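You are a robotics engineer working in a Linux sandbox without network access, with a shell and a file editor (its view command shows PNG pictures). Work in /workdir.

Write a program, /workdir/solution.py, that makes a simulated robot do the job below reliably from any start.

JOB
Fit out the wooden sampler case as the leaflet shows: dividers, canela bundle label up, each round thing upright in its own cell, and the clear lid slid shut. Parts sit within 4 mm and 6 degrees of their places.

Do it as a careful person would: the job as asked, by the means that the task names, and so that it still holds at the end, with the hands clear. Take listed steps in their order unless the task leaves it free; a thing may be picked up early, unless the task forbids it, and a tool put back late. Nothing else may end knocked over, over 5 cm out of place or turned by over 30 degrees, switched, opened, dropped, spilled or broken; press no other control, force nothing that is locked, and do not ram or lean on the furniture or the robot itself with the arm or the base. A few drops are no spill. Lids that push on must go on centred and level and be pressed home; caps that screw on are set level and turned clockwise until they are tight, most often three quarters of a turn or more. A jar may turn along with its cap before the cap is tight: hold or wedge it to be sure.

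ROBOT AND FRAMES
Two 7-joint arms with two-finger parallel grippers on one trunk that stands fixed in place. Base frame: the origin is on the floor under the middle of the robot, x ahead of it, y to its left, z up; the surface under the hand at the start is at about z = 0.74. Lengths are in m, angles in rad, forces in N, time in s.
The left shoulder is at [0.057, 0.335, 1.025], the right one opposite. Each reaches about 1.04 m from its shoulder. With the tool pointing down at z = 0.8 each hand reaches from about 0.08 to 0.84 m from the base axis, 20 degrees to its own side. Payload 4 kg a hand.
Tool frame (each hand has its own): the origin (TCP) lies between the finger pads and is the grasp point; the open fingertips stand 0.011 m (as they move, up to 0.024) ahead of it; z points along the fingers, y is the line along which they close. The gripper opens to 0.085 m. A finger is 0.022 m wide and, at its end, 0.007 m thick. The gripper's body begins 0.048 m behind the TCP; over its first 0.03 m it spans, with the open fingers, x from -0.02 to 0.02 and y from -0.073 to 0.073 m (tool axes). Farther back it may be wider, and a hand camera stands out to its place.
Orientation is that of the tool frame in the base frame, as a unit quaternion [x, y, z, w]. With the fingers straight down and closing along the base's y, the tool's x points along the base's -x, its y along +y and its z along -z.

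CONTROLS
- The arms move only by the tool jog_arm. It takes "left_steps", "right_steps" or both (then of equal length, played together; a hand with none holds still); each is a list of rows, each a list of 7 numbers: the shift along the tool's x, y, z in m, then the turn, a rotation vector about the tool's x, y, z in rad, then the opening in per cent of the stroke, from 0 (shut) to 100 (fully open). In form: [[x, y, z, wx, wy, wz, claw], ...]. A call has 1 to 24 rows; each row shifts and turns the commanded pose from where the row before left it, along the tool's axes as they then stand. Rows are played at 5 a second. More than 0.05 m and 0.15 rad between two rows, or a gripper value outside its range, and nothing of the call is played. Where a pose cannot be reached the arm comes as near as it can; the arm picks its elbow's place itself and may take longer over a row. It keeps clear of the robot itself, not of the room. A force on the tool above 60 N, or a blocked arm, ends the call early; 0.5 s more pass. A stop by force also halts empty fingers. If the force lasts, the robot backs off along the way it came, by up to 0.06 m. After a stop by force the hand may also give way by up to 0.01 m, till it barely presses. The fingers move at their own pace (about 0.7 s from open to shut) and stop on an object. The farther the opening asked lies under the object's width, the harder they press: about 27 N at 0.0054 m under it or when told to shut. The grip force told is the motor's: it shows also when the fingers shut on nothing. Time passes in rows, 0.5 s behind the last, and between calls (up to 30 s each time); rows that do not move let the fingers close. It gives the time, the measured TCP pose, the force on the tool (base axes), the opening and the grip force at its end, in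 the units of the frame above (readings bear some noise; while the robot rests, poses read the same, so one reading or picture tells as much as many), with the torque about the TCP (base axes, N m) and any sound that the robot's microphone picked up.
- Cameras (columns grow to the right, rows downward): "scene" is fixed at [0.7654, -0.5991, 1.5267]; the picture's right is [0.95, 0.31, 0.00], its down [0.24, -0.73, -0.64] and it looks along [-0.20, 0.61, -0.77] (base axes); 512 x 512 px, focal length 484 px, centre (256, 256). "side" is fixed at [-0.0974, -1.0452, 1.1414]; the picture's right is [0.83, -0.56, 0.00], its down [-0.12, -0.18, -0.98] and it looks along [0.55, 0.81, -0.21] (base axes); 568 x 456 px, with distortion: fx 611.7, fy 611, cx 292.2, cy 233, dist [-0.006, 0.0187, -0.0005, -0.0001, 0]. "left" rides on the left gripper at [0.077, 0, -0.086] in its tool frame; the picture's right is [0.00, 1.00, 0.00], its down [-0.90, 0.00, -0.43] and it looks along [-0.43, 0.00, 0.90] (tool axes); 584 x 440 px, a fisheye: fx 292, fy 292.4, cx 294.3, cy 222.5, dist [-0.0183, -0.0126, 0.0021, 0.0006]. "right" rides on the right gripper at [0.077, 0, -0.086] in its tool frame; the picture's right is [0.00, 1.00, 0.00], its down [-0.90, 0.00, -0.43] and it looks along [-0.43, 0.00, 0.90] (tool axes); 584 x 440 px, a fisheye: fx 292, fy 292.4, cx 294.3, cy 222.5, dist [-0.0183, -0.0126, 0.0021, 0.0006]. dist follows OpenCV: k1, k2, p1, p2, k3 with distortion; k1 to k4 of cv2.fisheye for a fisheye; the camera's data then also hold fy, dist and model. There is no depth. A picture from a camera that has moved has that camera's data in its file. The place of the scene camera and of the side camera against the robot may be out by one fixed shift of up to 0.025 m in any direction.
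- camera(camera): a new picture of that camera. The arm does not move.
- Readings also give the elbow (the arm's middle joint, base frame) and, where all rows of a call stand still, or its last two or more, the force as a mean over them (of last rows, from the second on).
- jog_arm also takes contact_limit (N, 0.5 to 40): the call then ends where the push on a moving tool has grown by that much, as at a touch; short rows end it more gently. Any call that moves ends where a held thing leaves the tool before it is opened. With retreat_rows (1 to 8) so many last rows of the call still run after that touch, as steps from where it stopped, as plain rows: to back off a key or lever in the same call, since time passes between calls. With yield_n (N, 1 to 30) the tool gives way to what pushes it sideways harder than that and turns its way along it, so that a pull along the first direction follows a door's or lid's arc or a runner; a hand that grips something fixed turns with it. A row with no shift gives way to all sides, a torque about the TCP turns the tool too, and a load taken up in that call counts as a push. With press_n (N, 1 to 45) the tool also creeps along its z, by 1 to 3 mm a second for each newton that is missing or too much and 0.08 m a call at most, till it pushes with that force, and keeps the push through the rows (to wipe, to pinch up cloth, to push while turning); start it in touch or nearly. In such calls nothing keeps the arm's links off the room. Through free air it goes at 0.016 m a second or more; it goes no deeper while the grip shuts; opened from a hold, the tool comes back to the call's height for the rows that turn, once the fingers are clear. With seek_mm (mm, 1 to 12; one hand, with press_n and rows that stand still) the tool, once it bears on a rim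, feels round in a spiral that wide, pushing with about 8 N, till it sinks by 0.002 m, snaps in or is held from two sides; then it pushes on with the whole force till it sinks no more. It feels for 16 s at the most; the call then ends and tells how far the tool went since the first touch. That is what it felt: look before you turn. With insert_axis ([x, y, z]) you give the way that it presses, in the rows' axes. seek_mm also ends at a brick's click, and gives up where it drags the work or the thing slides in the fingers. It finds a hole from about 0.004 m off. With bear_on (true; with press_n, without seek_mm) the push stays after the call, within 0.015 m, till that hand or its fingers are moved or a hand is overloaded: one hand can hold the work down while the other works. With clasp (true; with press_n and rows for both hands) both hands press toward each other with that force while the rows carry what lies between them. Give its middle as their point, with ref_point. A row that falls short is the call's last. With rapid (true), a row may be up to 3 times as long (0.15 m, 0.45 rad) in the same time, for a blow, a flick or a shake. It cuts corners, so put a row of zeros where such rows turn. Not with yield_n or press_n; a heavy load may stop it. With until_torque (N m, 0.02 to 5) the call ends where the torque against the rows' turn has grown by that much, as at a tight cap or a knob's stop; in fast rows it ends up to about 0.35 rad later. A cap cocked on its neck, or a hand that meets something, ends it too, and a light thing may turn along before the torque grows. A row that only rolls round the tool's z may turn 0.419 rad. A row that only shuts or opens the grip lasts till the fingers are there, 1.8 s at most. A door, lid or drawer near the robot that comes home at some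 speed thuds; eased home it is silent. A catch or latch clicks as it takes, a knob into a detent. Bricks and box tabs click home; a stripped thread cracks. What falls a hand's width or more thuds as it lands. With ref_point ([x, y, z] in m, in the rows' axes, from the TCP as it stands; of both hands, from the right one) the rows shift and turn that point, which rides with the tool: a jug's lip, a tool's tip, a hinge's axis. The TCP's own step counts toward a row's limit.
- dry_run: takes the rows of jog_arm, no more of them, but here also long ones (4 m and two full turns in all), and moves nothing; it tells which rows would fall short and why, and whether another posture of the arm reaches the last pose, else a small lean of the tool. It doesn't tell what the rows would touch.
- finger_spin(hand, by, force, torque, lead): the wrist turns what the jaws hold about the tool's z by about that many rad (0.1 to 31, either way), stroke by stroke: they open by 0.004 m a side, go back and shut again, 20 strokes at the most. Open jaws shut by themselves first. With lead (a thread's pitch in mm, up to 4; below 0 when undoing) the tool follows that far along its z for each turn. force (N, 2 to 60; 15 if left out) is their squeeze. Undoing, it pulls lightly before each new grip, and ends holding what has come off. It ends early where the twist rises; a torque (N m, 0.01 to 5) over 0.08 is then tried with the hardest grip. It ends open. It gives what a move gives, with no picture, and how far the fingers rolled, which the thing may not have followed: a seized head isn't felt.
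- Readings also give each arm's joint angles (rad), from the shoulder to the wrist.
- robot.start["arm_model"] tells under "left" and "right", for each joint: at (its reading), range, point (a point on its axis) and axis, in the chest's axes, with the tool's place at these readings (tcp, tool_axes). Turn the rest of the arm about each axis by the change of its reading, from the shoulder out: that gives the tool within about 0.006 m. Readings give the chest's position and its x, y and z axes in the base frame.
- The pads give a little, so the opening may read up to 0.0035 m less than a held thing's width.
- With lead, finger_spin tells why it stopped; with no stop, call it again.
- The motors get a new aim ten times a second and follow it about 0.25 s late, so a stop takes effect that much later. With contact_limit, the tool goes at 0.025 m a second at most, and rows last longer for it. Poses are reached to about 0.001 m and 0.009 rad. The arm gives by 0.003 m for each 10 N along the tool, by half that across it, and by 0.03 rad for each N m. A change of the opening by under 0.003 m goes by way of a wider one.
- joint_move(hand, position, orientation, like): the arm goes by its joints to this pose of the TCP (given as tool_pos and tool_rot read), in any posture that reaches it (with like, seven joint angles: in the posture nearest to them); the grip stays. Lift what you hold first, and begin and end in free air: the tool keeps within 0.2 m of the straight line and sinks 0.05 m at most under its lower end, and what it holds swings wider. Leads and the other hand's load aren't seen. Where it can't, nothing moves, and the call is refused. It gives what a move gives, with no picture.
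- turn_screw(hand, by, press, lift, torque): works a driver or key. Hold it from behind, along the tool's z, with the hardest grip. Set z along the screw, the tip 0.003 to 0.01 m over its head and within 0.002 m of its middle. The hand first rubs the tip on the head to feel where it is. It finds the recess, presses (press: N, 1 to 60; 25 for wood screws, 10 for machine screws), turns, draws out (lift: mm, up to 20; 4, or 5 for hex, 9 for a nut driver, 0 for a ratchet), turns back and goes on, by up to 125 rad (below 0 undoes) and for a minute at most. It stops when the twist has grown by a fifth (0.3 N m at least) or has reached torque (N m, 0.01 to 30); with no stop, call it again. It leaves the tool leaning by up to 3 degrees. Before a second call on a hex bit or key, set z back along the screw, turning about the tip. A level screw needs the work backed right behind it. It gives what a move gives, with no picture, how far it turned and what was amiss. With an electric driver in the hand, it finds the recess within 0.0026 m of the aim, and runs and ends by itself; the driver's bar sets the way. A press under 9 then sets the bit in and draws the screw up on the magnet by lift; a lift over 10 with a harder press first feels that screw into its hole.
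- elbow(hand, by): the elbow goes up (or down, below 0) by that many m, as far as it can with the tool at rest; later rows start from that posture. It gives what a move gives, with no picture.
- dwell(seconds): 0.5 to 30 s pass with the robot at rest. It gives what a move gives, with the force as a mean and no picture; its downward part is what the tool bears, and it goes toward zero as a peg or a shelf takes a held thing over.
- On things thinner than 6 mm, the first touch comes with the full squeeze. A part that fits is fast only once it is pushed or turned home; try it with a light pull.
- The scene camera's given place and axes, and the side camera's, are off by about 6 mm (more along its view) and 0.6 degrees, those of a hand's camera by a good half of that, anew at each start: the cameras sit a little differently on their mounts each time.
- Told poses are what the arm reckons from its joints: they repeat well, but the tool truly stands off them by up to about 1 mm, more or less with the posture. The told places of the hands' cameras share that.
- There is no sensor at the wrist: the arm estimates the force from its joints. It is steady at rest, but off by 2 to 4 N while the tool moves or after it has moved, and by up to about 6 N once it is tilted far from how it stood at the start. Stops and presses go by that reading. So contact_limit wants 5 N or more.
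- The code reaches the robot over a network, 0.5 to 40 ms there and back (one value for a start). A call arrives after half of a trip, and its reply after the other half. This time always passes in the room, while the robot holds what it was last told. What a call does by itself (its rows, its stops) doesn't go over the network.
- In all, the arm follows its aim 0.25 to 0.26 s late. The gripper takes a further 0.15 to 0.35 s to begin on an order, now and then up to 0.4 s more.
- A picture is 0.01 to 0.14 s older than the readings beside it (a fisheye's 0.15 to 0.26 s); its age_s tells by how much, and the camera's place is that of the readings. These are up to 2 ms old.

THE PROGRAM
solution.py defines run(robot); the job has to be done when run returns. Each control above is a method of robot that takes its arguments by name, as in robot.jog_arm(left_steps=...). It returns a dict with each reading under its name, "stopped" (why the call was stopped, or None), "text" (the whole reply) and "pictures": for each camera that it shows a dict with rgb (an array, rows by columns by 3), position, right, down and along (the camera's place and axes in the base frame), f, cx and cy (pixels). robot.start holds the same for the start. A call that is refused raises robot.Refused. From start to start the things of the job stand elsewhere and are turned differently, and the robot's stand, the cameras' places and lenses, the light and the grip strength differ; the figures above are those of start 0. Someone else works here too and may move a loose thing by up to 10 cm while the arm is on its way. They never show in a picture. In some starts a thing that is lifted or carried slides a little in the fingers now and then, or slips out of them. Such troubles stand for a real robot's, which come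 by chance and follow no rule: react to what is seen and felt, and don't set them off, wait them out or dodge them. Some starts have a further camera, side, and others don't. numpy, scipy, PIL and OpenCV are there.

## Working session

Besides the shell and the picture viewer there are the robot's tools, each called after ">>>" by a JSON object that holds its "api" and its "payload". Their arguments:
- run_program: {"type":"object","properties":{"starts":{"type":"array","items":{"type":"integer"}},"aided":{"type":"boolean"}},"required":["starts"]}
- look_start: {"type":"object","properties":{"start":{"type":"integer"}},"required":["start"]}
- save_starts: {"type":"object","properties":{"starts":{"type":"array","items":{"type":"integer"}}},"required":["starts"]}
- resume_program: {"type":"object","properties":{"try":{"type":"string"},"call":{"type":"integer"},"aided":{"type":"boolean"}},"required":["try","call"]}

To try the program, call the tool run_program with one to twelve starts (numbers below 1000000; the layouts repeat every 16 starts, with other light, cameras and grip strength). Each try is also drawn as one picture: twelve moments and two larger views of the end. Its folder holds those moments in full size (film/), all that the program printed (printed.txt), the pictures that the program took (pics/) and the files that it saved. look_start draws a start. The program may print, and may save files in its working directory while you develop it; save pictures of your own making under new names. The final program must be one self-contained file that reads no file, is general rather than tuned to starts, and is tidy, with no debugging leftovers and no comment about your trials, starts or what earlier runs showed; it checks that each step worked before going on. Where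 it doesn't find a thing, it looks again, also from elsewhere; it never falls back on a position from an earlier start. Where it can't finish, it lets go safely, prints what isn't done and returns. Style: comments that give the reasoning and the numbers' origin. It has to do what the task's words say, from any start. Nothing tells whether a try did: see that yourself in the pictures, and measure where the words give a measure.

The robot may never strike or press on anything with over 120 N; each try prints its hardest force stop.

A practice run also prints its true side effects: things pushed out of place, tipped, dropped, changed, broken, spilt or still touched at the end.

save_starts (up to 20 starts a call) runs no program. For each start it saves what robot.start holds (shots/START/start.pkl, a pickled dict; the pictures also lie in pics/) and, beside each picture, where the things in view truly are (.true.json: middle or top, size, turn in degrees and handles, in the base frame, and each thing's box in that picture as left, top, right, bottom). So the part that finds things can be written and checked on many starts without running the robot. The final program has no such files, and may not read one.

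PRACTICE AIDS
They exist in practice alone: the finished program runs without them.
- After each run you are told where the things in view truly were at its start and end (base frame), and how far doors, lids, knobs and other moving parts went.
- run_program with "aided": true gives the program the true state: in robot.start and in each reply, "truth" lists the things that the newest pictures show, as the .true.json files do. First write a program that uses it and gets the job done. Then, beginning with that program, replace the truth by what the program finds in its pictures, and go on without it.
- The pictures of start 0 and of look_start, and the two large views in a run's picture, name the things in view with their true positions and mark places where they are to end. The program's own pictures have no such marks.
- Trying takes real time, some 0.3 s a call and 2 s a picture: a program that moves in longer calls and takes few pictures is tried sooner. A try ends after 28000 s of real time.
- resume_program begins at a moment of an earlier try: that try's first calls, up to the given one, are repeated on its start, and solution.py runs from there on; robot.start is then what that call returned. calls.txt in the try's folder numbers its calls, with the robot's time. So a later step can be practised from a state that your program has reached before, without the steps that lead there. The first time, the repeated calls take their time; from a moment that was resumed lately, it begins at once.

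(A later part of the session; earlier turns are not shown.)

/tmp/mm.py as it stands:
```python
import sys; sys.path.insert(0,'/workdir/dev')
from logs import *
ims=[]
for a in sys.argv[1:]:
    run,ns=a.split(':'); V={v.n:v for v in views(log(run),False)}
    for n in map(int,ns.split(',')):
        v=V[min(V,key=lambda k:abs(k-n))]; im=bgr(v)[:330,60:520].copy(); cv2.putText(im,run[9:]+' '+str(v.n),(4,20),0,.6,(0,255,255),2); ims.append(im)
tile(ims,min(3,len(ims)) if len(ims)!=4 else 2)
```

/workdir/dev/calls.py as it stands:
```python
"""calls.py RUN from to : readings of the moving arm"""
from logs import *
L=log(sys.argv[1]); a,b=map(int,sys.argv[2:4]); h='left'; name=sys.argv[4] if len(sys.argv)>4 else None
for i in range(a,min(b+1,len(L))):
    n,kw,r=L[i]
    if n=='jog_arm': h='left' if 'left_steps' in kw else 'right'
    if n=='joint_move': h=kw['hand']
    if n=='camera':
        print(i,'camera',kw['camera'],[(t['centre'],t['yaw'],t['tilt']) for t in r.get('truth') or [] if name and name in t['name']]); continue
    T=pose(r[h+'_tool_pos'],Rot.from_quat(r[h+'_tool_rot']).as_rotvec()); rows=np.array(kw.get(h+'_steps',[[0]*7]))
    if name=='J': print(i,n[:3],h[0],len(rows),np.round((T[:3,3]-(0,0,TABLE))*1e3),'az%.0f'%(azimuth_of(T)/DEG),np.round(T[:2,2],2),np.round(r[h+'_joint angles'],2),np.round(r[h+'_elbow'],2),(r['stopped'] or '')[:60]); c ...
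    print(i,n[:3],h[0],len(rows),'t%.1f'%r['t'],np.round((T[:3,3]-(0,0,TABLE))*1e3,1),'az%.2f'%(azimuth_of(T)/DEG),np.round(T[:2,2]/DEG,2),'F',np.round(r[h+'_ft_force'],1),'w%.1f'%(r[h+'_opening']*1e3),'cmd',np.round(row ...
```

>>> {"api": "run_program", "payload": {"starts": [134,138,141,142,143,144], "aided": true}}

```text
start 134: the program ran to its end; ended at 1182 s after 453 calls; force stops 0; side effects: none; picture: runs/029_start134/film.png
truly, at the start (base frame, m): wooden sampler case middle [0.72, -0.024, 0.768], turned -94.0 degrees; plain long divider middle [0.722, 0.254, 0.76], turned -92.0 degrees; slotted long divider middle [0.686, 0.255, 0.76], turned -92.0 degrees; short divider middle [0.65, 0.256, 0.76], turned -92.0 degrees; short divider middle [0.614, 0.257, 0.76], turned -92.0 degrees; copal resin tin middle [0.549, -0.036, 0.756], turned 174.0 degrees; mirra resin tin middle [0.5, 0.264, 0.756], turned 63.0 degrees; rosa resin tin middle [0.513, 0.197, 0.756], turned 1.0 degrees; champa cone tub middle [0.867, 0.286, 0.758], turned -158.0 degrees; clay cone burner middle [0.617, 0.149, 0.755], turned 77.0 degrees; pino cone tub middle [0.546, 0.037, 0.758], turned -123.0 degrees; canela bar bundle middle [0.758, -0.331, 0.757], turned -33.0 degrees; clear sliding lid middle [0.557, -0.26, 0.749], turned -169.0 degrees; divider holder middle [0.668, 0.255, 0.748], turned -92.0 degrees
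truly, at the end (base frame, m): wooden sampler case middle [0.592, -0.017, 0.768], turned -89.0 degrees; plain long divider middle [0.629, -0.016, 0.758], turned -89.0 degrees; slotted long divider middle [0.572, -0.017, 0.758], turned -89.0 degrees; short divider middle [0.622, 0.057, 0.774], turned -175.0 degrees; short divider middle [0.613, 0.257, 0.76], turned -92.0 degrees; copal resin tin middle [0.698, -0.186, 0.756], turned 174.0 degrees; mirra resin tin middle [0.5, 0.264, 0.756], turned 63.0 degrees; rosa resin tin middle [0.513, 0.197, 0.756], turned 1.0 degrees; champa cone tub middle [0.867, 0.286, 0.758], turned -158.0 degrees; clay cone burner middle [0.617, 0.149, 0.755], turned 77.0 degrees; pino cone tub middle [0.598, 0.364, 0.758], turned -124.0 degrees; canela bar bundle middle [0.652, -0.019, 0.763], turned 1.0 degrees; clear sliding lid middle [0.557, -0.26, 0.749], turned -169.0 degrees; divider holder middle [0.667, 0.256, 0.748], turned -92.0 degrees; leaflet middle [0.934, 0.013, 0.873], turned -90.0 degrees

  243 located  left short d  err[  0.3  -0.0   0.4] yaw    0 tilt 90/90
  pinch left w24 lean 0 spare 16 [0. 1. 0.] [-25.   1.  12.]
Setback: the left short divider has slipped out. 251
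  258 located  left short d  err[  0.8  -0.7   0.3] yaw   -1 tilt 80/80
  pinch right w24 lean 0 spare 8 [-0.02  1.    0.  ] [-26.   1.  12.]
Setback: the left short divider is not in the fingers. 263
  273 located  left short d  err[ -0.5   0.5  -0.5] yaw   -0 tilt 96/94
  pinch right w24 lean 12 spare 4 [-0.01 -1.    0.  ] [26. -1. 12.]
Setback: the left short divider is not in the fingers. 279
  289 located  left short d  err[ -0.3   1.6   0.9] yaw    1 tilt 92/88
  303 located  left short d  err[ -0.7   0.6  -0.2] yaw   -0 tilt 90/86
  320 located  left short d  err[  0.3  -0.5   0.3] yaw   -0 tilt 87/86
  pinch right w24 lean 0 spare 4 [0.03 1.   0.  ] [24.  1. 12.]
Setback: the left short divider has slipped out. 328
  336 located  left short d  err[ -0.3   0.3  -0.3] yaw   -1 tilt 101/99
  pinch right w24 lean 12 spare 8 [0.06 1.   0.  ] [-26.   1.  12.]
Setback: the left short divider is not in the fingers. 342
Setback: the right arm stopped: stopped in row 3 (right hand): the held thing left the tool; the commanded pose is now the measured one. 343
  352 located  left short d  err[ -0.8   0.4   0.2] yaw   -0 tilt 90/90
  pinch right w24 lean 0 spare 8 [ 0.01 -1.    0.  ] [26. -1. 12.]
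Setback: the left short divider is not in the fingers. 356
  365 located  left short d  err[ -1.1   1.0   0.1] yaw   -0 tilt 92/90
  pinch left w24 lean -12 spare 8 [ 0.01 -1.    0.  ] [26. -1. 12.]
Setback: the left short divider is not in the fingers. 370
  378 located  left short d  err[  0.8  -1.4  -0.3] yaw    1 tilt 93/91
  391 located  left short d  err[  1.0  -0.7   0.2] yaw    0 tilt 92/90
  404 located  left short d  err[  0.7   1.5   1.4] yaw    0 tilt 91/82
  417 located  left short d  err[  1.0  -0.3   0.1] yaw   -0 tilt 90/86
  432 located  left short d  err[  1.1   0.2  -0.3] yaw   -1 tilt 90/87
  447 located  left short d  err[  1.3  -0.9   0.1] yaw   -1 tilt 89/87
  pinch right w24 lean 0 spare 4 [0.02 1.   0.  ] [24.  1. 12.]
Setback: the left short divider is not in the fingers. 453
Setback: the right arm stopped: stopped in row 3 (right hand): the held thing left the tool; the commanded pose is now the measured one. 454
Not in place: left short divider, right short divider, copal tin, mirra tin, rosa tin, champa tub, clay burner, pino tub, lid.
calls 454 t 1181.6

start 138: the program ran to its end; ended at 1346 s after 646 calls; force stops 0; side effects: none; picture: runs/029_start138/film.png
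truly, at the start (base frame, m): wooden sampler case middle [0.635, 0.075, 0.768], turned -178.0 degrees; plain long divider middle [0.732, 0.348, 0.76], turned -91.0 degrees; slotted long divider middle [0.696, 0.348, 0.76], turned -91.0 degrees; short divider middle [0.66, 0.349, 0.76], turned -91.0 degrees; short divider middle [0.624, 0.35, 0.76], turned -91.0 degrees; copal resin tin middle [0.474, 0.229, 0.756], turned -40.0 degrees; mirra resin tin middle [0.593, 0.219, 0.756], turned 106.0 degrees; rosa resin tin middle [0.442, 0.401, 0.756], turned -142.0 degrees; champa cone tub middle [0.722, 0.515, 0.758], turned 128.0 degrees; clay cone burner middle [0.474, 0.564, 0.755], turned 56.0 degrees; pino cone tub middle [0.552, 0.466, 0.758], turned -88.0 degrees; canela bar bundle middle [0.694, -0.153, 0.757], turned -18.0 degrees; clear sliding lid middle [0.504, -0.156, 0.749], turned -92.0 degrees; divider holder middle [0.678, 0.349, 0.748], turned -91.0 degrees
truly, at the end (base frame, m): wooden sampler case middle [0.545, 0.106, 0.768], turned -173.0 degrees; plain long divider middle [0.549, 0.069, 0.758], turned -173.0 degrees; slotted long divider middle [0.542, 0.126, 0.758], turned -173.0 degrees; short divider middle [0.574, 0.13, 0.758], turned 97.0 degrees; short divider middle [0.51, 0.122, 0.758], turned 97.0 degrees; copal resin tin middle [0.608, 0.105, 0.762], turned 12.0 degrees; mirra resin tin middle [0.546, 0.098, 0.762], turned -51.0 degrees; rosa resin tin middle [0.482, 0.09, 0.762], turned -39.0 degrees; champa cone tub middle [0.602, 0.161, 0.764], turned 143.0 degrees; clay cone burner middle [0.539, 0.154, 0.761], turned 82.0 degrees; pino cone tub middle [0.476, 0.147, 0.764], turned 125.0 degrees; canela bar bundle middle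 [0.549, 0.049, 0.763], turned -83.0 degrees; clear sliding lid middle [0.544, 0.11, 0.795], turned -173.0 degrees; rosa bar bundle middle [0.513, -0.637, 0.753], turned -90.0 degrees; pino bar bundle middle [0.513, -0.703, 0.753], turned -90.0 degrees; copal bar bundle middle [0.513, -0.769, 0.753], turned -90.0 degrees
case [[0.74, 1.0], [0.88, 0.99]]
Setback: the canela bundle DROPPED 12. 40
   49 located  canela bundl  err[  1.4   0.7   0.0] yaw   -0 tilt 0/0
    == canela bundl off [ 3.3 -1.   0. ] tilt 0 t 126
Setback: the plain long divider DROPPED 88. 70
   77 located  plain long d  err[  0.3   0.2  -0.1] yaw   -0 tilt 99/81
  pinch right w24 lean 0 spare 16 [-0.06  1.    0.  ] [25.  1. 12.]
Setback: the plain long divider has slipped out. 116
Setback: the left arm stopped: stopped in row 1 (left hand): the held thing left the tool; the commanded pose is now the measured one. 117
  126 located  plain long d  err[  0.7   0.5   0.0] yaw    0 tilt 179/0
    == plain long d off [ 0.1 -1.   0. ] tilt 180 t 327
Setback: the slotted long divider DROPPED 120. 170
  179 located  slotted long  err[  0.4   0.0   0.6] yaw    0 tilt 0/1
Setback: the left short divider DROPPED 68. 217
  224 located  left short d  err[ -0.2  -0.4   0.2] yaw   -0 tilt 16/14
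  pinch left w4 lean 0 spare 16 [ 0.24 -0.   -0.97] [-24.  -0.   7.]
Setback: the copal tin DROPPED 0. 290
  298 located  copal tin     err[ -0.9   0.3   0.5] yaw   21 tilt 0/0
Setback: the mirra tin DROPPED 115. 309
  317 located  mirra tin     err[  0.0   0.1   0.3] yaw    1 tilt 90/90
  pinch left w38 lean 0 spare 16 [-0.87  0.   -0.5 ] [-4.  0. 16.]
Setback: the mirra tin has slipped out. 341
  349 located  mirra tin     err[  0.3  -0.5   0.5] yaw   40 tilt 0/0
Setback: the mirra tin has slipped out. 358
  367 located  mirra tin     err[ -0.0  -0.1   0.5] yaw  -19 tilt 0/0
Setback: the rosa tin DROPPED 25. 397
  405 located  rosa tin      err[  0.2  -0.5   0.4] yaw   -1 tilt 90/90
  pinch left w33 lean -12 spare 16 [-0.98 -0.18  0.  ] [13.  2. 16.]
  427 located  rosa tin      err[  0.1  -0.1   0.2] yaw    0 tilt 90/90
  pinch left w38 lean 0 spare 16 [-0.84 -0.22 -0.5 ] [-4. -1. 16.]
Setback: the champa tub DROPPED 113. 470
  478 located  champa tub    err[ -0.6   0.4   0.5] yaw  -26 tilt 0/0
Setback: the clay burner DROPPED 106. 506
  514 located  clay burner   err[ -1.0   0.1   0.0] yaw   15 tilt 0/0
Setback: the pino tub DROPPED 58. 541
  549 located  pino tub      err[ -0.4  -0.6   0.3] yaw   -0 tilt 90/90
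  pinch left w36 lean 0 spare 16 [ 0.75 -0.43 -0.5 ] [ 4. -3. 19.]
Setback: the case or the pino tub does not hold still. 575
The case is fitted out and shut.
calls 647 t 1346.4

start 141: the program ran to its end; ended at 961 s after 485 calls; force stops 0; side effects: none; picture: runs/029_start141/film.png
truly, at the start (base frame, m): wooden sampler case middle [0.651, 0.054, 0.768], turned -89.0 degrees; plain long divider middle [0.803, 0.288, 0.76], turned -112.0 degrees; slotted long divider middle [0.77, 0.302, 0.76], turned -112.0 degrees; short divider middle [0.736, 0.315, 0.76], turned -112.0 degrees; short divider middle [0.703, 0.329, 0.76], turned -112.0 degrees; copal resin tin middle [0.499, 0.481, 0.756], turned 139.0 degrees; mirra resin tin middle [0.575, 0.234, 0.756], turned 140.0 degrees; rosa resin tin middle [0.434, -0.007, 0.756], turned 87.0 degrees; champa cone tub middle [0.431, 0.115, 0.758], turned -20.0 degrees; clay cone burner middle [0.569, 0.365, 0.755], turned -4.0 degrees; pino cone tub middle [0.468, 0.052, 0.758], turned 83.0 degrees; canela bar bundle middle [0.675, -0.317, 0.757], turned 10.0 degrees; clear sliding lid middle [0.48, -0.174, 0.749], turned -7.0 degrees
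truly, at the end (base frame, m): wooden sampler case middle [0.588, 0.025, 0.768], turned -89.0 degrees; plain long divider middle [0.625, 0.026, 0.758], turned 91.0 degrees; slotted long divider middle [0.568, 0.025, 0.758], turned 91.0 degrees; short divider middle [0.567, 0.057, 0.758], turned -180.0 degrees; short divider middle [0.568, -0.007, 0.758], turned -179.0 degrees; copal resin tin middle [0.596, 0.09, 0.762], turned 84.0 degrees; mirra resin tin middle [0.596, 0.025, 0.762], turned 176.0 degrees; rosa resin tin middle [0.597, -0.039, 0.762], turned 111.0 degrees; champa cone tub middle [0.54, 0.087, 0.764], turned -28.0 degrees; clay cone burner middle [0.539, 0.025, 0.761], turned -35.0 degrees; pino cone tub middle [0.54, -0.038, 0.764], turned -60.0 degrees; canela bar bundle middle [0.646, 0.026, 0.763], turned -180.0 degrees; clear sliding lid middle [0.584, 0.026, 0.795], turned -89.0 degrees; rosa bar bundle middle [0.513, -0.687, 0.753], turned -90.0 degrees; pino bar bundle middle [0.513, -0.753, 0.753], turned -90.0 degrees; copal bar bundle middle [0.513, -0.819, 0.753], turned -90.0 degrees
case [[0.73, 1.0], [0.78, 0.97]]
canela bundle 9.8 site [  0.59   0.03 -88.96]
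plain long divider 9.2 site False
Setback: the plain long divider DROPPED 44. 82
Setback: the plain long divider is nowhere to be seen. 116
  124 located  plain long d  err[ -0.3   2.1  -2.7] yaw   -2 tilt 0/2
  pinch left w4 lean 0 spare 16 [-0.04  0.   -1.  ] [25.  0. 11.]
Setback: the left short divider DROPPED 2. 201
  209 located  left short d  err[ -0.3  -0.1   0.1] yaw    0 tilt 12/12
  pinch left w4 lean 0 spare 16 [-0.21  0.   -0.98] [23.  0.  1.]
Setback: the mirra tin DROPPED 62. 295
  303 located  mirra tin     err[  0.6   0.8   0.5] yaw  -37 tilt 0/2
  pinch left w38 lean 0 spare 16 [-0.02  0.   -1.  ] [-0.  0. 10.]
Setback: the lid DROPPED 0. 420
  429 located  lid           err[ -0.2   0.2  -3.2] yaw   -1 tilt 0/2
  pinch left w15 lean 0 spare 16 [ 0.01  0.   -1.  ] [-25.   0.   6.]
The case is fitted out and shut.
calls 486 t 961.1

start 142: the program ran to its end; ended at 1095 s after 522 calls; force stops 0; side effects: none; picture: runs/029_start142/film.png
truly, at the start (base frame, m): wooden sampler case middle [0.564, 0.063, 0.768], turned -179.0 degrees; plain long divider middle [0.631, 0.255, 0.76], turned -111.0 degrees; slotted long divider middle [0.597, 0.268, 0.76], turned -111.0 degrees; short divider middle [0.564, 0.28, 0.76], turned -111.0 degrees; short divider middle [0.53, 0.293, 0.76], turned -111.0 degrees; copal resin tin middle [0.454, 0.208, 0.756], turned -129.0 degrees; mirra resin tin middle [0.415, 0.078, 0.756], turned 79.0 degrees; rosa resin tin middle [0.426, 0.296, 0.756], turned -50.0 degrees; champa cone tub middle [0.336, 0.356, 0.758], turned -168.0 degrees; clay cone burner middle [0.355, 0.12, 0.755], turned -179.0 degrees; pino cone tub middle [0.494, -0.079, 0.758], turned -130.0 degrees; canela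 bar bundle middle [0.584, -0.232, 0.757], turned 173.0 degrees; clear sliding lid middle [0.405, -0.236, 0.749], turned 179.0 degrees; divider holder middle [0.58, 0.274, 0.748], turned -111.0 degrees; leaflet middle [0.784, 0.013, 0.873], turned -90.0 degrees
truly, at the end (base frame, m): wooden sampler case middle [0.562, 0.065, 0.768], turned -179.0 degrees; plain long divider middle [0.562, 0.028, 0.758], turned -179.0 degrees; slotted long divider middle [0.561, 0.085, 0.758], turned 1.0 degrees; short divider middle [0.593, 0.086, 0.758], turned 91.0 degrees; short divider middle [0.53, 0.085, 0.758], turned 91.0 degrees; copal resin tin middle [0.625, 0.057, 0.762], turned -89.0 degrees; mirra resin tin middle [0.562, 0.056, 0.762], turned 164.0 degrees; rosa resin tin middle [0.499, 0.055, 0.762], turned -73.0 degrees; champa cone tub middle [0.624, 0.114, 0.764], turned 65.0 degrees; clay cone burner middle [0.56, 0.113, 0.761], turned 153.0 degrees; pino cone tub middle [0.499, 0.112, 0.764], turned -30.0 degrees; canela bar bundle middle [0.563, 0.007, 0.763], turned 92.0 degrees; clear sliding lid middle [0.561, 0.069, 0.795], turned -179.0 degrees; rosa bar bundle middle [0.413, -0.737, 0.753], turned -90.0 degrees; divider holder middle [0.579, 0.275, 0.748], turned -111.0 degrees; pino bar bundle middle [0.413, -0.803, 0.753], turned -90.0 degrees
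case [[0.84, 1.0], [0.87, 0.99]]
Setback: the canela bundle DROPPED 50. 39
   47 located  canela bundl  err[  4.5  -0.1  -0.6] yaw    0 tilt 0/80
   63 located  canela bundl  err[  2.1   0.6   0.0] yaw    0 tilt 0/0
  pinch right w29 lean 12 spare 4 [ 0. -0. -1.] [75.  0. 25.]
Setback: the slotted long divider has slipped out. 146
Setback: the left arm stopped: stopped in row 1 (left hand): the held thing left the tool; the commanded pose is now the measured one. 147
  156 located  slotted long  err[ -0.5   0.4  -0.1] yaw    1 tilt 0/2
  pinch left w4 lean 0 spare 16 [-0.  0. -1.] [-75.   0.   1.]
Setback: the slotted long divider DROPPED 0. 182
  191 located  slotted long  err[  0.2   0.5   0.0] yaw   -0 tilt 0/0
Setback: the left short divider DROPPED 47. 224
  231 located  left short d  err[ -1.0   0.7   0.7] yaw    0 tilt 0/1
  pinch left w4 lean 0 spare 16 [-0.01  0.   -1.  ] [-25.   0.   1.]
Setback: the copal tin DROPPED 0. 295
  304 located  copal tin     err[ -0.1  -0.4   0.5] yaw    2 tilt 0/0
Setback: the mirra tin DROPPED 109. 316
  325 located  mirra tin     err[ -0.3   0.6  -0.1] yaw   -1 tilt 90/90
  pinch left w38 lean 0 spare 16 [-0.75 -0.43 -0.5 ] [-4. -2. 16.]
Setback: the lid DROPPED 71. 455
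  462 located  lid           err[ -1.1  -0.1   0.8] yaw    1 tilt 0/1
  pinch left w15 lean 0 spare 16 [ 0.02  0.   -1.  ] [25.  0.  6.]
The case is fitted out and shut.
calls 522 t 1095.3

start 143: the program ran to its end; ended at 1285 s after 647 calls; force stops 0; side effects: none; picture: runs/029_start143/film.png
truly, at the start (base frame, m): wooden sampler case middle [0.658, 0.079, 0.768], turned 74.0 degrees; plain long divider middle [0.711, 0.305, 0.76], turned -105.0 degrees; slotted long divider middle [0.677, 0.315, 0.76], turned -105.0 degrees; short divider middle [0.642, 0.324, 0.76], turned -105.0 degrees; short divider middle [0.607, 0.334, 0.76], turned -105.0 degrees; copal resin tin middle [0.448, -0.039, 0.756], turned -128.0 degrees; mirra resin tin middle [0.535, 0.411, 0.756], turned -56.0 degrees; rosa resin tin middle [0.501, 0.332, 0.756], turned -174.0 degrees; champa cone tub middle [0.514, 0.234, 0.758], turned -2.0 degrees; clay cone burner middle [0.46, 0.483, 0.755], turned -99.0 degrees; pino cone tub middle [0.508, 0.072, 0.758], turned 100.0 degrees; canela bar bundle middle [0.708, -0.155, 0.757], turned 178.0 degrees; clear sliding lid middle [0.524, -0.27, 0.749], turned -37.0 degrees; divider holder middle [0.659, 0.32, 0.748], turned -105.0 degrees
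truly, at the end (base frame, m): wooden sampler case middle [0.575, 0.046, 0.768], turned 42.0 degrees; plain long divider middle [0.551, 0.074, 0.758], turned 42.0 degrees; slotted long divider middle [0.589, 0.031, 0.758], turned -138.0 degrees; short divider middle [0.565, 0.01, 0.758], turned 132.0 degrees; short divider middle [0.612, 0.052, 0.758], turned 132.0 degrees; copal resin tin middle [0.524, 0.01, 0.762], turned 179.0 degrees; mirra resin tin middle [0.57, 0.051, 0.762], turned -118.0 degrees; rosa resin tin middle [0.618, 0.096, 0.762], turned 93.0 degrees; champa cone tub middle [0.563, -0.03, 0.764], turned -78.0 degrees; clay cone burner middle [0.607, 0.01, 0.761], turned 170.0 degrees; pino cone tub middle [0.654, 0.054, 0.764], turned 122.0 degrees; canela bar bundle middle [0.537, 0.089, 0.763], turned -48.0 degrees; clear sliding lid middle [0.579, 0.043, 0.795], turned 42.0 degrees; rosa bar bundle middle [0.513, -0.687, 0.753], turned -90.0 degrees; pino bar bundle middle [0.513, -0.753, 0.753], turned -90.0 degrees; divider holder middle [0.659, 0.32, 0.748], turned -105.0 degrees
case [[0.98, 0.7], [0.99, 0.79]]
Setback: the canela bundle DROPPED 27. 41
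   51 located  canela bundl  err[  2.4  -0.5   0.2] yaw   -3 tilt 90/90
  pinch left w34 lean 0 spare 16 [-0.  1.  0.] [25.  8. 17.]
Setback: the slotted long divider DROPPED 108. 146
  181 located  slotted long  err[ -0.3  -2.1  -1.8] yaw    2 tilt 34/32
  pinch left w4 lean 0 spare 16 [ 0.53  0.   -0.85] [27.  0.  9.]
Setback: the slotted long divider has slipped out. 189
  198 located  slotted long  err[ -0.1  -0.6   0.0] yaw   -0 tilt 0/0
Setback: the right short divider DROPPED 31. 257
  264 located  right short   err[  0.6  -0.2   0.4] yaw   -0 tilt 0/2
  pinch left w4 lean 0 spare 16 [-0.01  0.   -1.  ] [-25.   0.   1.]
Setback: the copal tin has slipped out. 308
  316 located  copal tin     err[ -0.1  -0.2   0.5] yaw    4 tilt 0/0
Setback: the rosa tin DROPPED 4. 367
  376 located  rosa tin      err[ -0.2   0.5   0.5] yaw   24 tilt 0/0
Setback: the champa tub DROPPED 5. 394
  403 located  champa tub    err[  0.0  -0.1   0.5] yaw   34 tilt 0/0
Setback: the clay burner DROPPED 76. 425
  432 located  clay burner   err[ -0.0   0.6  -1.4] yaw  -30 tilt 29/30
  pinch left w40 lean 0 spare 16 [ 0.25  0.43 -0.87] [ 1.  2. 10.]
Setback: the mirra tin is not in its place. 490
lid None site [ 0.58  0.05 43.8 ]
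Setback: the lid DROPPED 106. 532
  539 located  lid           err[  0.2  -0.1  -0.3] yaw    0 tilt 21/22
  pinch right w15 lean 0 spare 16 [-0.37  0.   -0.93] [-27.   0.   6.]
Setback: the lid has jammed. 597
The case is fitted out and shut.
calls 648 t 1284.9

start 144: the program ran to its end; ended at 1131 s after 438 calls; force stops 0; side effects: none; picture: runs/029_start144/film.png
truly, at the start (base frame, m): wooden sampler case middle [0.62, 0.006, 0.768], turned 24.0 degrees; plain long divider middle [0.706, 0.334, 0.76], turned -83.0 degrees; slotted long divider middle [0.67, 0.33, 0.76], turned -83.0 degrees; short divider middle [0.634, 0.326, 0.76], turned -83.0 degrees; short divider middle [0.598, 0.321, 0.76], turned -83.0 degrees; copal resin tin middle [0.511, 0.448, 0.756], turned 83.0 degrees; mirra resin tin middle [0.421, 0.231, 0.756], turned -121.0 degrees; rosa resin tin middle [0.437, 0.092, 0.756], turned -15.0 degrees; champa cone tub middle [0.539, 0.172, 0.758], turned -95.0 degrees; clay cone burner middle [0.484, 0.339, 0.755], turned 93.0 degrees; pino cone tub middle [0.776, 0.376, 0.758], turned 115.0 degrees; canela bar bundle middle [0.761, -0.205, 0.757], turned -86.0 degrees; clear sliding lid middle [0.531, -0.276, 0.749], turned 123.0 degrees; divider holder middle [0.652, 0.328, 0.748], turned -83.0 degrees
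truly, at the end (base frame, m): wooden sampler case middle [0.569, -0.025, 0.768], turned 17.0 degrees; plain long divider middle [0.558, 0.011, 0.758], turned 17.0 degrees; slotted long divider middle [0.574, -0.044, 0.758], turned 17.0 degrees; short divider middle [0.544, -0.053, 0.758], turned -73.0 degrees; short divider middle [0.63, 0.026, 0.774], turned -72.0 degrees; copal resin tin middle [0.511, 0.448, 0.756], turned 83.0 degrees; mirra resin tin middle [0.421, 0.231, 0.756], turned -121.0 degrees; rosa resin tin middle [0.437, 0.092, 0.756], turned -15.0 degrees; champa cone tub middle [0.539, 0.172, 0.758], turned -95.0 degrees; clay cone burner middle [0.484, 0.339, 0.755], turned 93.0 degrees; pino cone tub middle [0.776, 0.376, 0.758], turned 115.0 degrees; canela bar bundle middle [0.546, 0.032, 0.763], turned -73.0 degrees; clear sliding lid middle [0.531, -0.276, 0.749], turned 123.0 degrees; rosa bar bundle middle [0.513, -0.687, 0.753], turned -90.0 degrees; pino bar bundle middle [0.513, -0.753, 0.753], turned -90.0 degrees; divider holder middle [0.651, 0.328, 0.748], turned -84.0 degrees
9/29
  pinch left w4 lean 0 spare 16 [-0.49  0.   -0.87] [-27.   0.   8.]
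Setback: the right short divider DROPPED 85. 223
  230 located  right short   err[ -0.0  -0.5  -0.1] yaw    0 tilt 90/93
  pinch right w24 lean 0 spare 16 [0. 1. 0.] [-26.   1.  12.]
Setback: the right arm stopped: stopped in row 1 (right hand): the held thing left the tool; the commanded pose is now the measured one. 238
  pinch right w24 lean 0 spare 16 [0. 1. 0.] [-1.  1. 12.]
Setback: the right short divider is not in the fingers. 242
  251 located  right short   err[  1.2  -1.2   0.8] yaw   -0 tilt 90/97
  pinch right w24 lean 0 spare 16 [0.02 1.   0.  ] [-26.   1.  12.]
Setback: the right short divider is not in the fingers. 256
  265 located  right short   err[  1.4  -0.7   0.2] yaw    1 tilt 90/96
  pinch right w24 lean 0 spare 16 [0.01 1.   0.  ] [-26.   1.  12.]
Setback: the right short divider is not in the fingers. 271
  280 located  right short   err[  1.8  -1.3   0.0] yaw   -0 tilt 90/95
  pinch right w24 lean 12 spare 4 [0.01 1.   0.  ] [-26.   1.  12.]
Setback: the right short divider is not in the fingers. 288
  297 located  right short   err[  0.1   0.6  -0.5] yaw   -0 tilt 90/99
  310 located  right short   err[  0.7  -0.1  -0.8] yaw    0 tilt 90/91
Setback: the left arm fell short. 321
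  328 located  right short   err[  0.6  -0.4  -0.2] yaw   -0 tilt 90/91
Setback: the left arm fell short. 336
  343 located  right short   err[  1.0  -0.5  -0.8] yaw    0 tilt 90/95
  pinch right w24 lean -12 spare 8 [0.01 1.   0.  ] [-26.   1.  12.]
Setback: the right short divider is not in the fingers. 349
  358 located  right short   err[  0.9  -0.2   0.3] yaw   -1 tilt 90/96
  372 located  right short   err[  0.6  -0.6  -0.9] yaw   -1 tilt 92/93
Setback: the left arm fell short. 379
  386 located  right short   err[  1.9  -1.3  -0.7] yaw   -1 tilt 91/95
  pinch right w24 lean 0 spare 4 [-0.02  1.    0.  ] [24.  1. 12.]
Setback: the right short divider is not in the fingers. 392
  401 located  right short   err[  1.3  -1.2  -0.1] yaw   -1 tilt 91/98
  pinch right w24 lean -12 spare 4 [0.01 1.   0.  ] [-26.   1.  12.]
Setback: the right short divider is not in the fingers. 407
  416 located  right short   err[  1.2  -0.6   0.0] yaw    0 tilt 90/99
  430 located  right short   err[  0.9  -0.2  -0.1] yaw   -0 tilt 90/90
Setback: the left arm fell short. 438
Not in place: right short divider, copal tin, mirra tin, rosa tin, champa tub, clay burner, pino tub, lid.
calls 439 t 1131.2
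```

```bash
cd /workdir/dev; python3 calls.py 029_start144 230 258 | cut -c1-220; python3 /tmp/mm.py 029_start144:226,228,251 029_start134:258,289,352
```

```text
230 camera left []
231 jog l 24 t464.8 [400.1 380.5 311. ] az-0.23 [ 0.11 -0.  ] F [ 1.   1.1 -2.4] w85.1 cmd [-277.2   96.4 -200.3]  
232 jog r 22 t469.8 [663.9  -5.8  80.6] az112.98 [-8.01 27.6 ] F [ 0.  -1.6 -0.1] w40.1 cmd [445.9 -86.5 354.5]  
233 jog r 3 t470.9 [663.7  -4.4  81.9] az113.15 [-8.04 27.58] F [-0.4 -2.4 -0.2] w40.1 cmd [ 2.  -0.2  0. ]  
234 jog r 3 t472.0 [662.3  -4.8  81.5] az113.15 [-8.13 27.63] F [ 0.7 -1.7 -0.3] w40.1 cmd [ 0.2 -0.6  0.1]  
235 jog r 3 t473.1 [662.8  -3.9  81.4] az112.98 [-8.01 27.6 ] F [ 0.2 -2.2  0.1] w40.1 cmd [-0.3  0.7 -0.1]  
236 jog r 18 t477.2 [656.7  17.6  42.3] az113.15 [-8.2  27.55] F [ 1.3 -2.2  0.8] w40.1 cmd [-0.3  0.1 44.7]  
237 jog r 1 t478.6 [657.5  17.   43.5] az112.98 [-8.01 27.6 ] F [ 1.8 -1.3  0.7] w0.0 cmd [0. 0. 0.] stopped in row 1 (right hand): the held thing left the tool; the comma 
238 jog r 8 t480.8 [657.7  17.2  91.7] az113.15 [-8.13 27.63] F [ 0.3 -2.7  0. ] w0.0 cmd [ 24.1   2.9 -41.9]  
239 jog r 5 t482.5 [653.7  15.7  94.1] az112.98 [-8.1  27.65] F [ 0.7 -2.3 -0.7] w40.1 cmd [ 1.  -3.6 -2.1]  
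240 jog r 18 t486.6 [647.   37.3  55.2] az112.98 [-8.1  27.65] F [ 1.8 -1.4  0.2] w40.1 cmd [-0.4  0.2 44.9]  
241 jog r 1 t488.4 [647.1  37.2  55.6] az113.57 [-8.3  27.52] F [ 1.4 -1.5  0.9] w0.0 cmd [0. 0. 0.]  
242 jog r 7 t490.3 [647.4  37.   92.6] az113.57 [-8.3  27.52] F [ 0.2 -2.1 -0.7] w0.0 cmd [ 18.4   2.2 -31.9]  
243 jog r 17 t494.3 [576.9  10.  193.9] az30.38 [0.16 0.28] F [-0.5  0.2  0.3] w85.1 cmd [  -8.7  -52.  -105.9]  
244 camera right []
245 jog r 18 t498.6 [ 360.8 -560.6  310.2] az0.11 [-0.    0.11] F [ 0.5 -1.8  2. ] w85.1 cmd [-362.4  482.2 -116.6]  
246 jog l 13 t501.8 [630.1  98.  134.3] az59.75 [-0.16  0.04] F [ 0.9  1.3 -1.4] w85.1 cmd [ 75.4 339.2 176.3]  
247 camera left []
248 jog l 12 t509.0 [683.3 101.8 105.5] az-0.46 [0.12 0.11] F [ 0.9  0.4 -1.3] w85.1 cmd [44.  25.1 29.1]  
249 camera left []
250 jog l 24 t514.4 [607.3  42.5 105.8] az-149.87 [0.08 0.14] F [ 0.1  1.1 -1.9] w85.1 cmd [23.3 66.7  0.1]  
251 camera left []
252 jog l 24 t525.0 [399.5 380.3 309.4] az-0.34 [ 0.23 -0.  ] F [ 0.8  1.6 -1.9] w85.1 cmd [-274.2  101.7 -204.6]  
253 jog r 21 t529.7 [665.7  -1.9  81.7] az-67.94 [-4.58 28.81] F [-0.5 -0.8  1.4] w40.5 cmd [  40.8 -581.8  287.7]  
254 jog r 18 t533.9 [662.6  20.8  42.6] az-67.94 [-4.58 28.81] F [ 0.8 -1.7  0.7] w40.5 cmd [ 0.1 -0.6 44.9]  
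255 jog r 1 t535.2 [663.2  20.1  43.9] az-68.04 [-4.37 28.69] F [ 1.5 -1.8  2.7] w0.0 cmd [0. 0. 0.]  
256 jog r 8 t537.3 [662.7  20.6  91.5] az-68.04 [-4.4  28.82] F [-0.7 -0.3 -0.6] w0.0 cmd [-24.3  -5.6 -42.2]  
257 jog r 19 t541.7 [574.1  21.6 193.5] az30.02 [-0.11 -0.03] F [1.8 0.2 1.6] w84.7 cmd [-99.8  22.3 -81.2]  
258 camera right []
```

View /tmp/m.png

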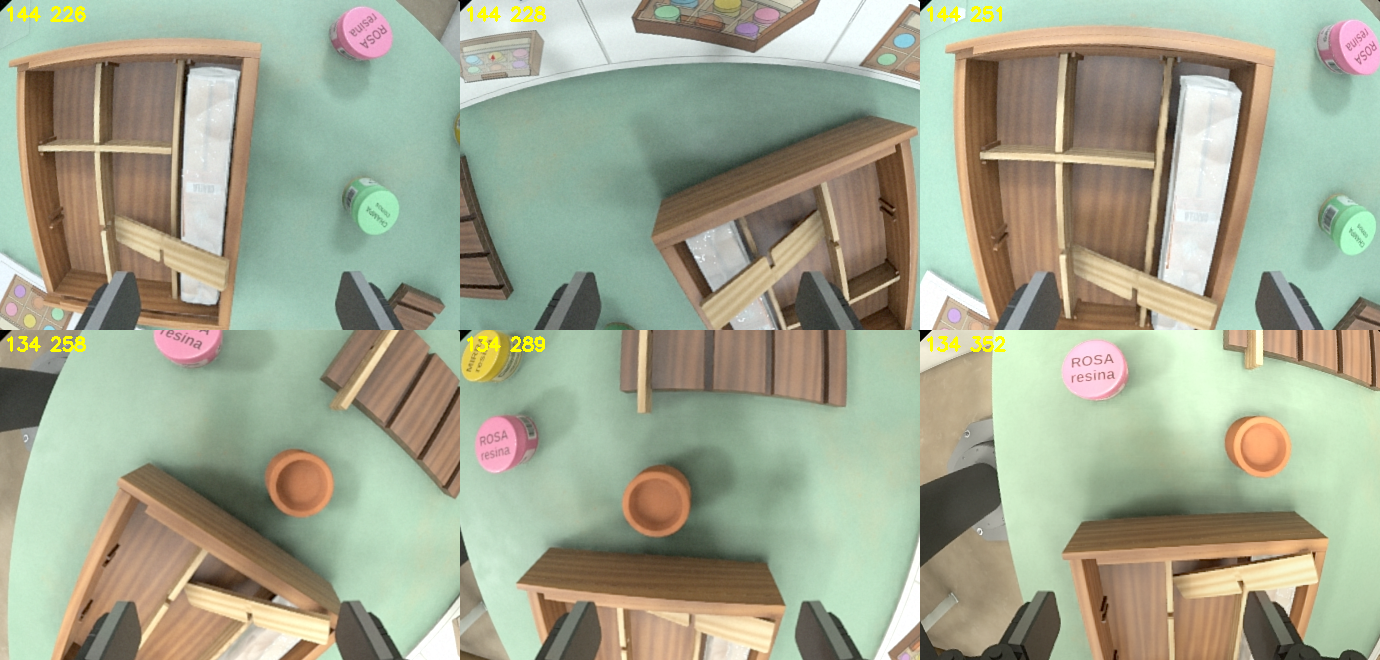

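```bash
cd /workdir/dev; python3 calls.py 029_start144 311 322 | cut -c1-330; python3 calls.py 029_start134 243 252 | cut -c1-230; sed -n 1,333p ../src/c_arm.py | sed -n 95,215p
```

```text
311 jog l 18 t723.3 [683.3  -1.2  70.8] az-72.34 [-0.14 -0.19] F [ 0.2  1.1 -2.8] w0.0 cmd [  7.1 -55.9  38.4]  
312 jog l 3 t724.4 [684.2  -1.4  71.5] az-72.34 [-0.14 -0.19] F [ 0.7  1.  -2.4] w0.0 cmd [ 0.3 -0.9 -1.3]  
313 jog l 3 t725.5 [684.9  -0.7  71.9] az-72.34 [-0.14 -0.19] F [ 0.1  0.8 -2.3] w0.0 cmd [-0.7 -0.2 -0. ]  
314 jog l 3 t726.7 [683.4  -0.9  72.8] az-72.34 [-0.14 -0.19] F [-0.2  0.8 -2.2] w0.0 cmd [-0.2  0.6  0. ]  
315 jog l 3 t727.8 [684.6  -0.6  71.5] az-72.34 [-0.14 -0.19] F [ 0.4  0.1 -2.1] w0.0 cmd [ 0.3 -0.8  0.7]  
316 jog l 19 t731.6 [685.1  -1.8  46.6] az-72.27 [ 0.05 -0.32] F [ 0.4  1.  -1.7] w0.0 cmd [-0.  -0.  35.4] stopped in row 16 (left hand): the force on the tool changed by as muc 
317 jog l 24 t736.9 [652.5 -11.3  29.9] az-72.09 [ 0.67 -0.06] F [5.4 4.  8. ] w0.0 cmd [ 0.4 40.   0. ]  
318 jog l 1 t737.6 [652.5 -11.3  29.9] az-72.09 [ 0.67 -0.06] F [5.6 4.  8.1] w0.0 cmd [0. 0. 0.]  
319 jog l 9 t740.0 [647.6 -13.3  80.4] az-72.18 [ 0.09 -0.07] F [ 1.1  2.2 -2.1] w0.0 cmd [  0.3  -0.6 -59.5]  
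320 jog l 11 t742.7 [570.9  97.4 185.4] az-30.13 [-0.86 -0.12] F [ 1.4  0.1 -1.7] w85.1 cmd [-131.5   -2.8 -105. ]  
321 jog l 8 t744.9 [565.5  60.6 194.7] az-0.11 [-0.11  0.  ] F [ 1.4  2.2 -3.4] w85.1 cmd [ 5.5 36.6 -8.5]  
322 camera left []
243 camera left []
244 jog l 24 t528.7 [671.3 387.7  99.4] az33.46 [ 0.07 -0.22] F [ 1.  -2.   2.6] w40.0 cmd [ -7.9 -17.7 -22.6]  
245 jog l 20 t533.2 [678.5 404.5  70.4] az141.10 [ 0.11 -0.04] F [2.  0.7 2.6] w40.0 cmd [15.4  4.6 29.6]  
246 jog l 3 t534.4 [678.4 404.5  69.4] az141.10 [ 0.11 -0.04] F [2.4 0.8 2.8] w40.0 cmd [ 0.  -0.   0.8]  
247 jog l 19 t538.7 [678.4 404.3  22.4] az141.10 [ 0.11 -0.04] F [ 3.1 -1.6  5.1] w40.0 cmd [-0.3  0.6 47.8]  
248 jog l 1 t540.0 [679.  404.1  24. ] az141.10 [ 0.11 -0.04] F [ 3.6 -1.4  6.2] w24.0 cmd [0. 0. 0.]  
249 jog l 5 t541.5 [678.7 404.6  46.3] az141.10 [ 0.11 -0.04] F [ 0.5 -0.4  1.2] w24.0 cmd [ -0.   0. -25.]  
250 jog l 24 t546.8 [650.   71.6 109.1] az20.58 [ 12.47 -32.87] F [ 1.  -1.1 -0.5] w0.0 cmd [-290.1   24.    -6.5] stopped in row 24 (left hand): the held thing left the tool; the comma 
251 jog l 13 t550.0 [565.1  89.3 194.3] az-30.13 [-0. -0.] F [2.6 0.3 1.4] w85.3 cmd [-82.6  18.6 -86.5]  
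252 camera left []
            joints += change * min(1, 0.4 / np.abs(change).max())
        return None

    def allows(self, joints, margin=0.08):
        # Near a straight elbow (joint 4) the arm turns clumsy, so that one keeps a wider margin.
        return (joints is not None and joints[3] > 0.3
                and np.all(joints > self.low + margin) and np.all(joints < self.high - margin))

    def upright(self, goal):
        """The posture for a goal with the elbow straight above the line from shoulder to hand."""
        reach = goal[:2, 3] - 0.3 * goal[:2, 2] - self.points[0, :2]
        heading = np.arctan2(reach[1], reach[0])
        guess = [heading, 0.6, 0, 1.3, 0, 1.25, wrap(azimuth_of(goal) - heading)]
        joints = self.solve(goal, guess, free=np.array([1, 1, 0, 1, 1, 1, 1]))
        return None if joints is None else wrap(joints)


def glide(start, goal, pace=1.0, long_way=False):
    """Poses for rows from start to goal that set off and arrive gently."""
    spin = wrap(azimuth_of(goal) - azimuth_of(start))
    if long_way:
        spin -= 2 * np.pi * np.sign(spin)
    lean = turn_of(pose(turn=-spin * UP) @ goal @ inv(start))
    shift = goal[:3, 3] - start[:3, 3]
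    # A row may take 0.05 m and 0.15 rad; the first and last two go at a third and two thirds.
    length = max(np.linalg.norm(shift) / 0.045, np.hypot(spin, np.linalg.norm(lean)) / 0.135) / pace
    count = int(np.ceil(length + min(2, 3 * length))) or 1
    speed = np.minimum(np.minimum(np.arange(1, count + 1), np.arange(count, 0, -1)), 3)
    poses = []
    for u in np.cumsum(speed) / speed.sum():
        T = pose(turn=u * spin * UP) @ pose(turn=u * lean) @ start
        T[:3, 3] = start[:3, 3] + u * shift
        poses.append(T)
    return poses


class Arm:
    """One arm with its hand, its camera and what it holds."""

    def __init__(self, robot, side, room):
        self.robot, self.side, self.room = robot, side, room
        self.chain = Chain(robot.start, side)
        self.shoulder = self.chain.points[0, :2]
        # Each arm waits beside its shoulder, out of the other's way; the left one has the wall next to it.
        self.berth = hand_pose((0.40, 0.38, 1.05) if side == 'left' else (0.36, -0.56, 1.05), 0)
        self.mount = np.zeros(6)        # how the camera sits off its told place
        self.load = None
        self.width = 0.0                # of the load, between the pads
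        self.grasp = np.eye(4)          # the load in the tool frame
        self.bias = np.eye(4)           # how far off its true pose the load appears to the camera
        self.missed = []                # goals that it could not get to
        self.read(robot.start)
        self.aim = self.tool            # the commanded pose, which rows go on from
        self.claw = STROKE

    @property
    def other(self):
        return self.room.arms[self.room.arms.index(self) - 1]

    def read(self, reply):
        def reading(name):
            return np.array(reply[f'{self.side}_{name}'], float)

        quaternion = unit(reading('tool_rot'))
        angle = 2 * np.arccos(np.clip(quaternion[3], -1, 1))
        self.tool = pose(reading('tool_pos'), unit(quaternion[:3]) * angle)
        self.joints, self.force = reading('joint angles'), reading('ft_force')
        self.opening = float(reading('opening'))
        if self.load:
            self.load.pose = self.tool @ self.grasp

    def play(self, poses, claw=None, rest=0, **options):
        """Send poses as rows, then `rest` still rows. Returns why the arm stopped early, or None."""
        self.claw = self.claw if claw is None else float(np.clip(claw, 0, STROKE))
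        poses = list(poses)
        poses += [poses[-1] if poses else self.aim] * rest
        for first in range(0, len(poses), 24):
            rows = []
            for T in poses[first:first + 24]:
                rows.append([*np.round(twist_of(inv(self.aim) @ T), 7).tolist(), 100 * self.claw / STROKE])
                self.aim = T
            reply = self.robot.jog_arm(**{f'{self.side}_steps': rows}, **options)
            self.read(reply)
            stop = reply['stopped']
            if stop:
                self.aim = self.tool
            if self.load and (self.opening < EMPTY or 'left the tool' in (stop or '')):
                part, self.load = self.load, None
                raise Setback(f'the {part.name} has slipped out', lost=part)
            if stop:
                return stop
        return None

    def run(self, poses, claw=None, rest=0, **options):
        stop = self.play(poses, claw, rest, **options)
        if stop:
            raise Setback(f'the {self.side} arm stopped: {stop}')

    def move(self, goal, claw=None, rest=0, pace=1.0):
        self.run(glide(self.aim, goal, pace), claw, rest)

    def grip(self, claw):
        self.run([], claw, rest=1)

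    def look(self):
        """A picture, placed by the arm's own reading, which all moves refer to as well."""
        picture = self.robot.camera(camera=self.side)['pictures'][self.side]
        return View(picture, self.tool, self.mount, fingers(self.opening + 1 * MM))

    def lack(self, goal):
        """Shift and turn, in base axes, from the measured pose to the goal."""
        return np.r_[goal[:3, 3] - self.tool[:3, 3], turn_of(goal @ inv(self.tool))]

    def onward(self, change):
        """The commanded pose, shifted and turned in base axes."""
        T = pose(turn=change[3:]) @ self.aim
        T[:3, 3] = self.aim[:3, 3] + change[:3]
        return T

    def settle(self, goal, pace=0.3):
        """Come as close to a goal as the arm's steps allow, going by the reading."""
```

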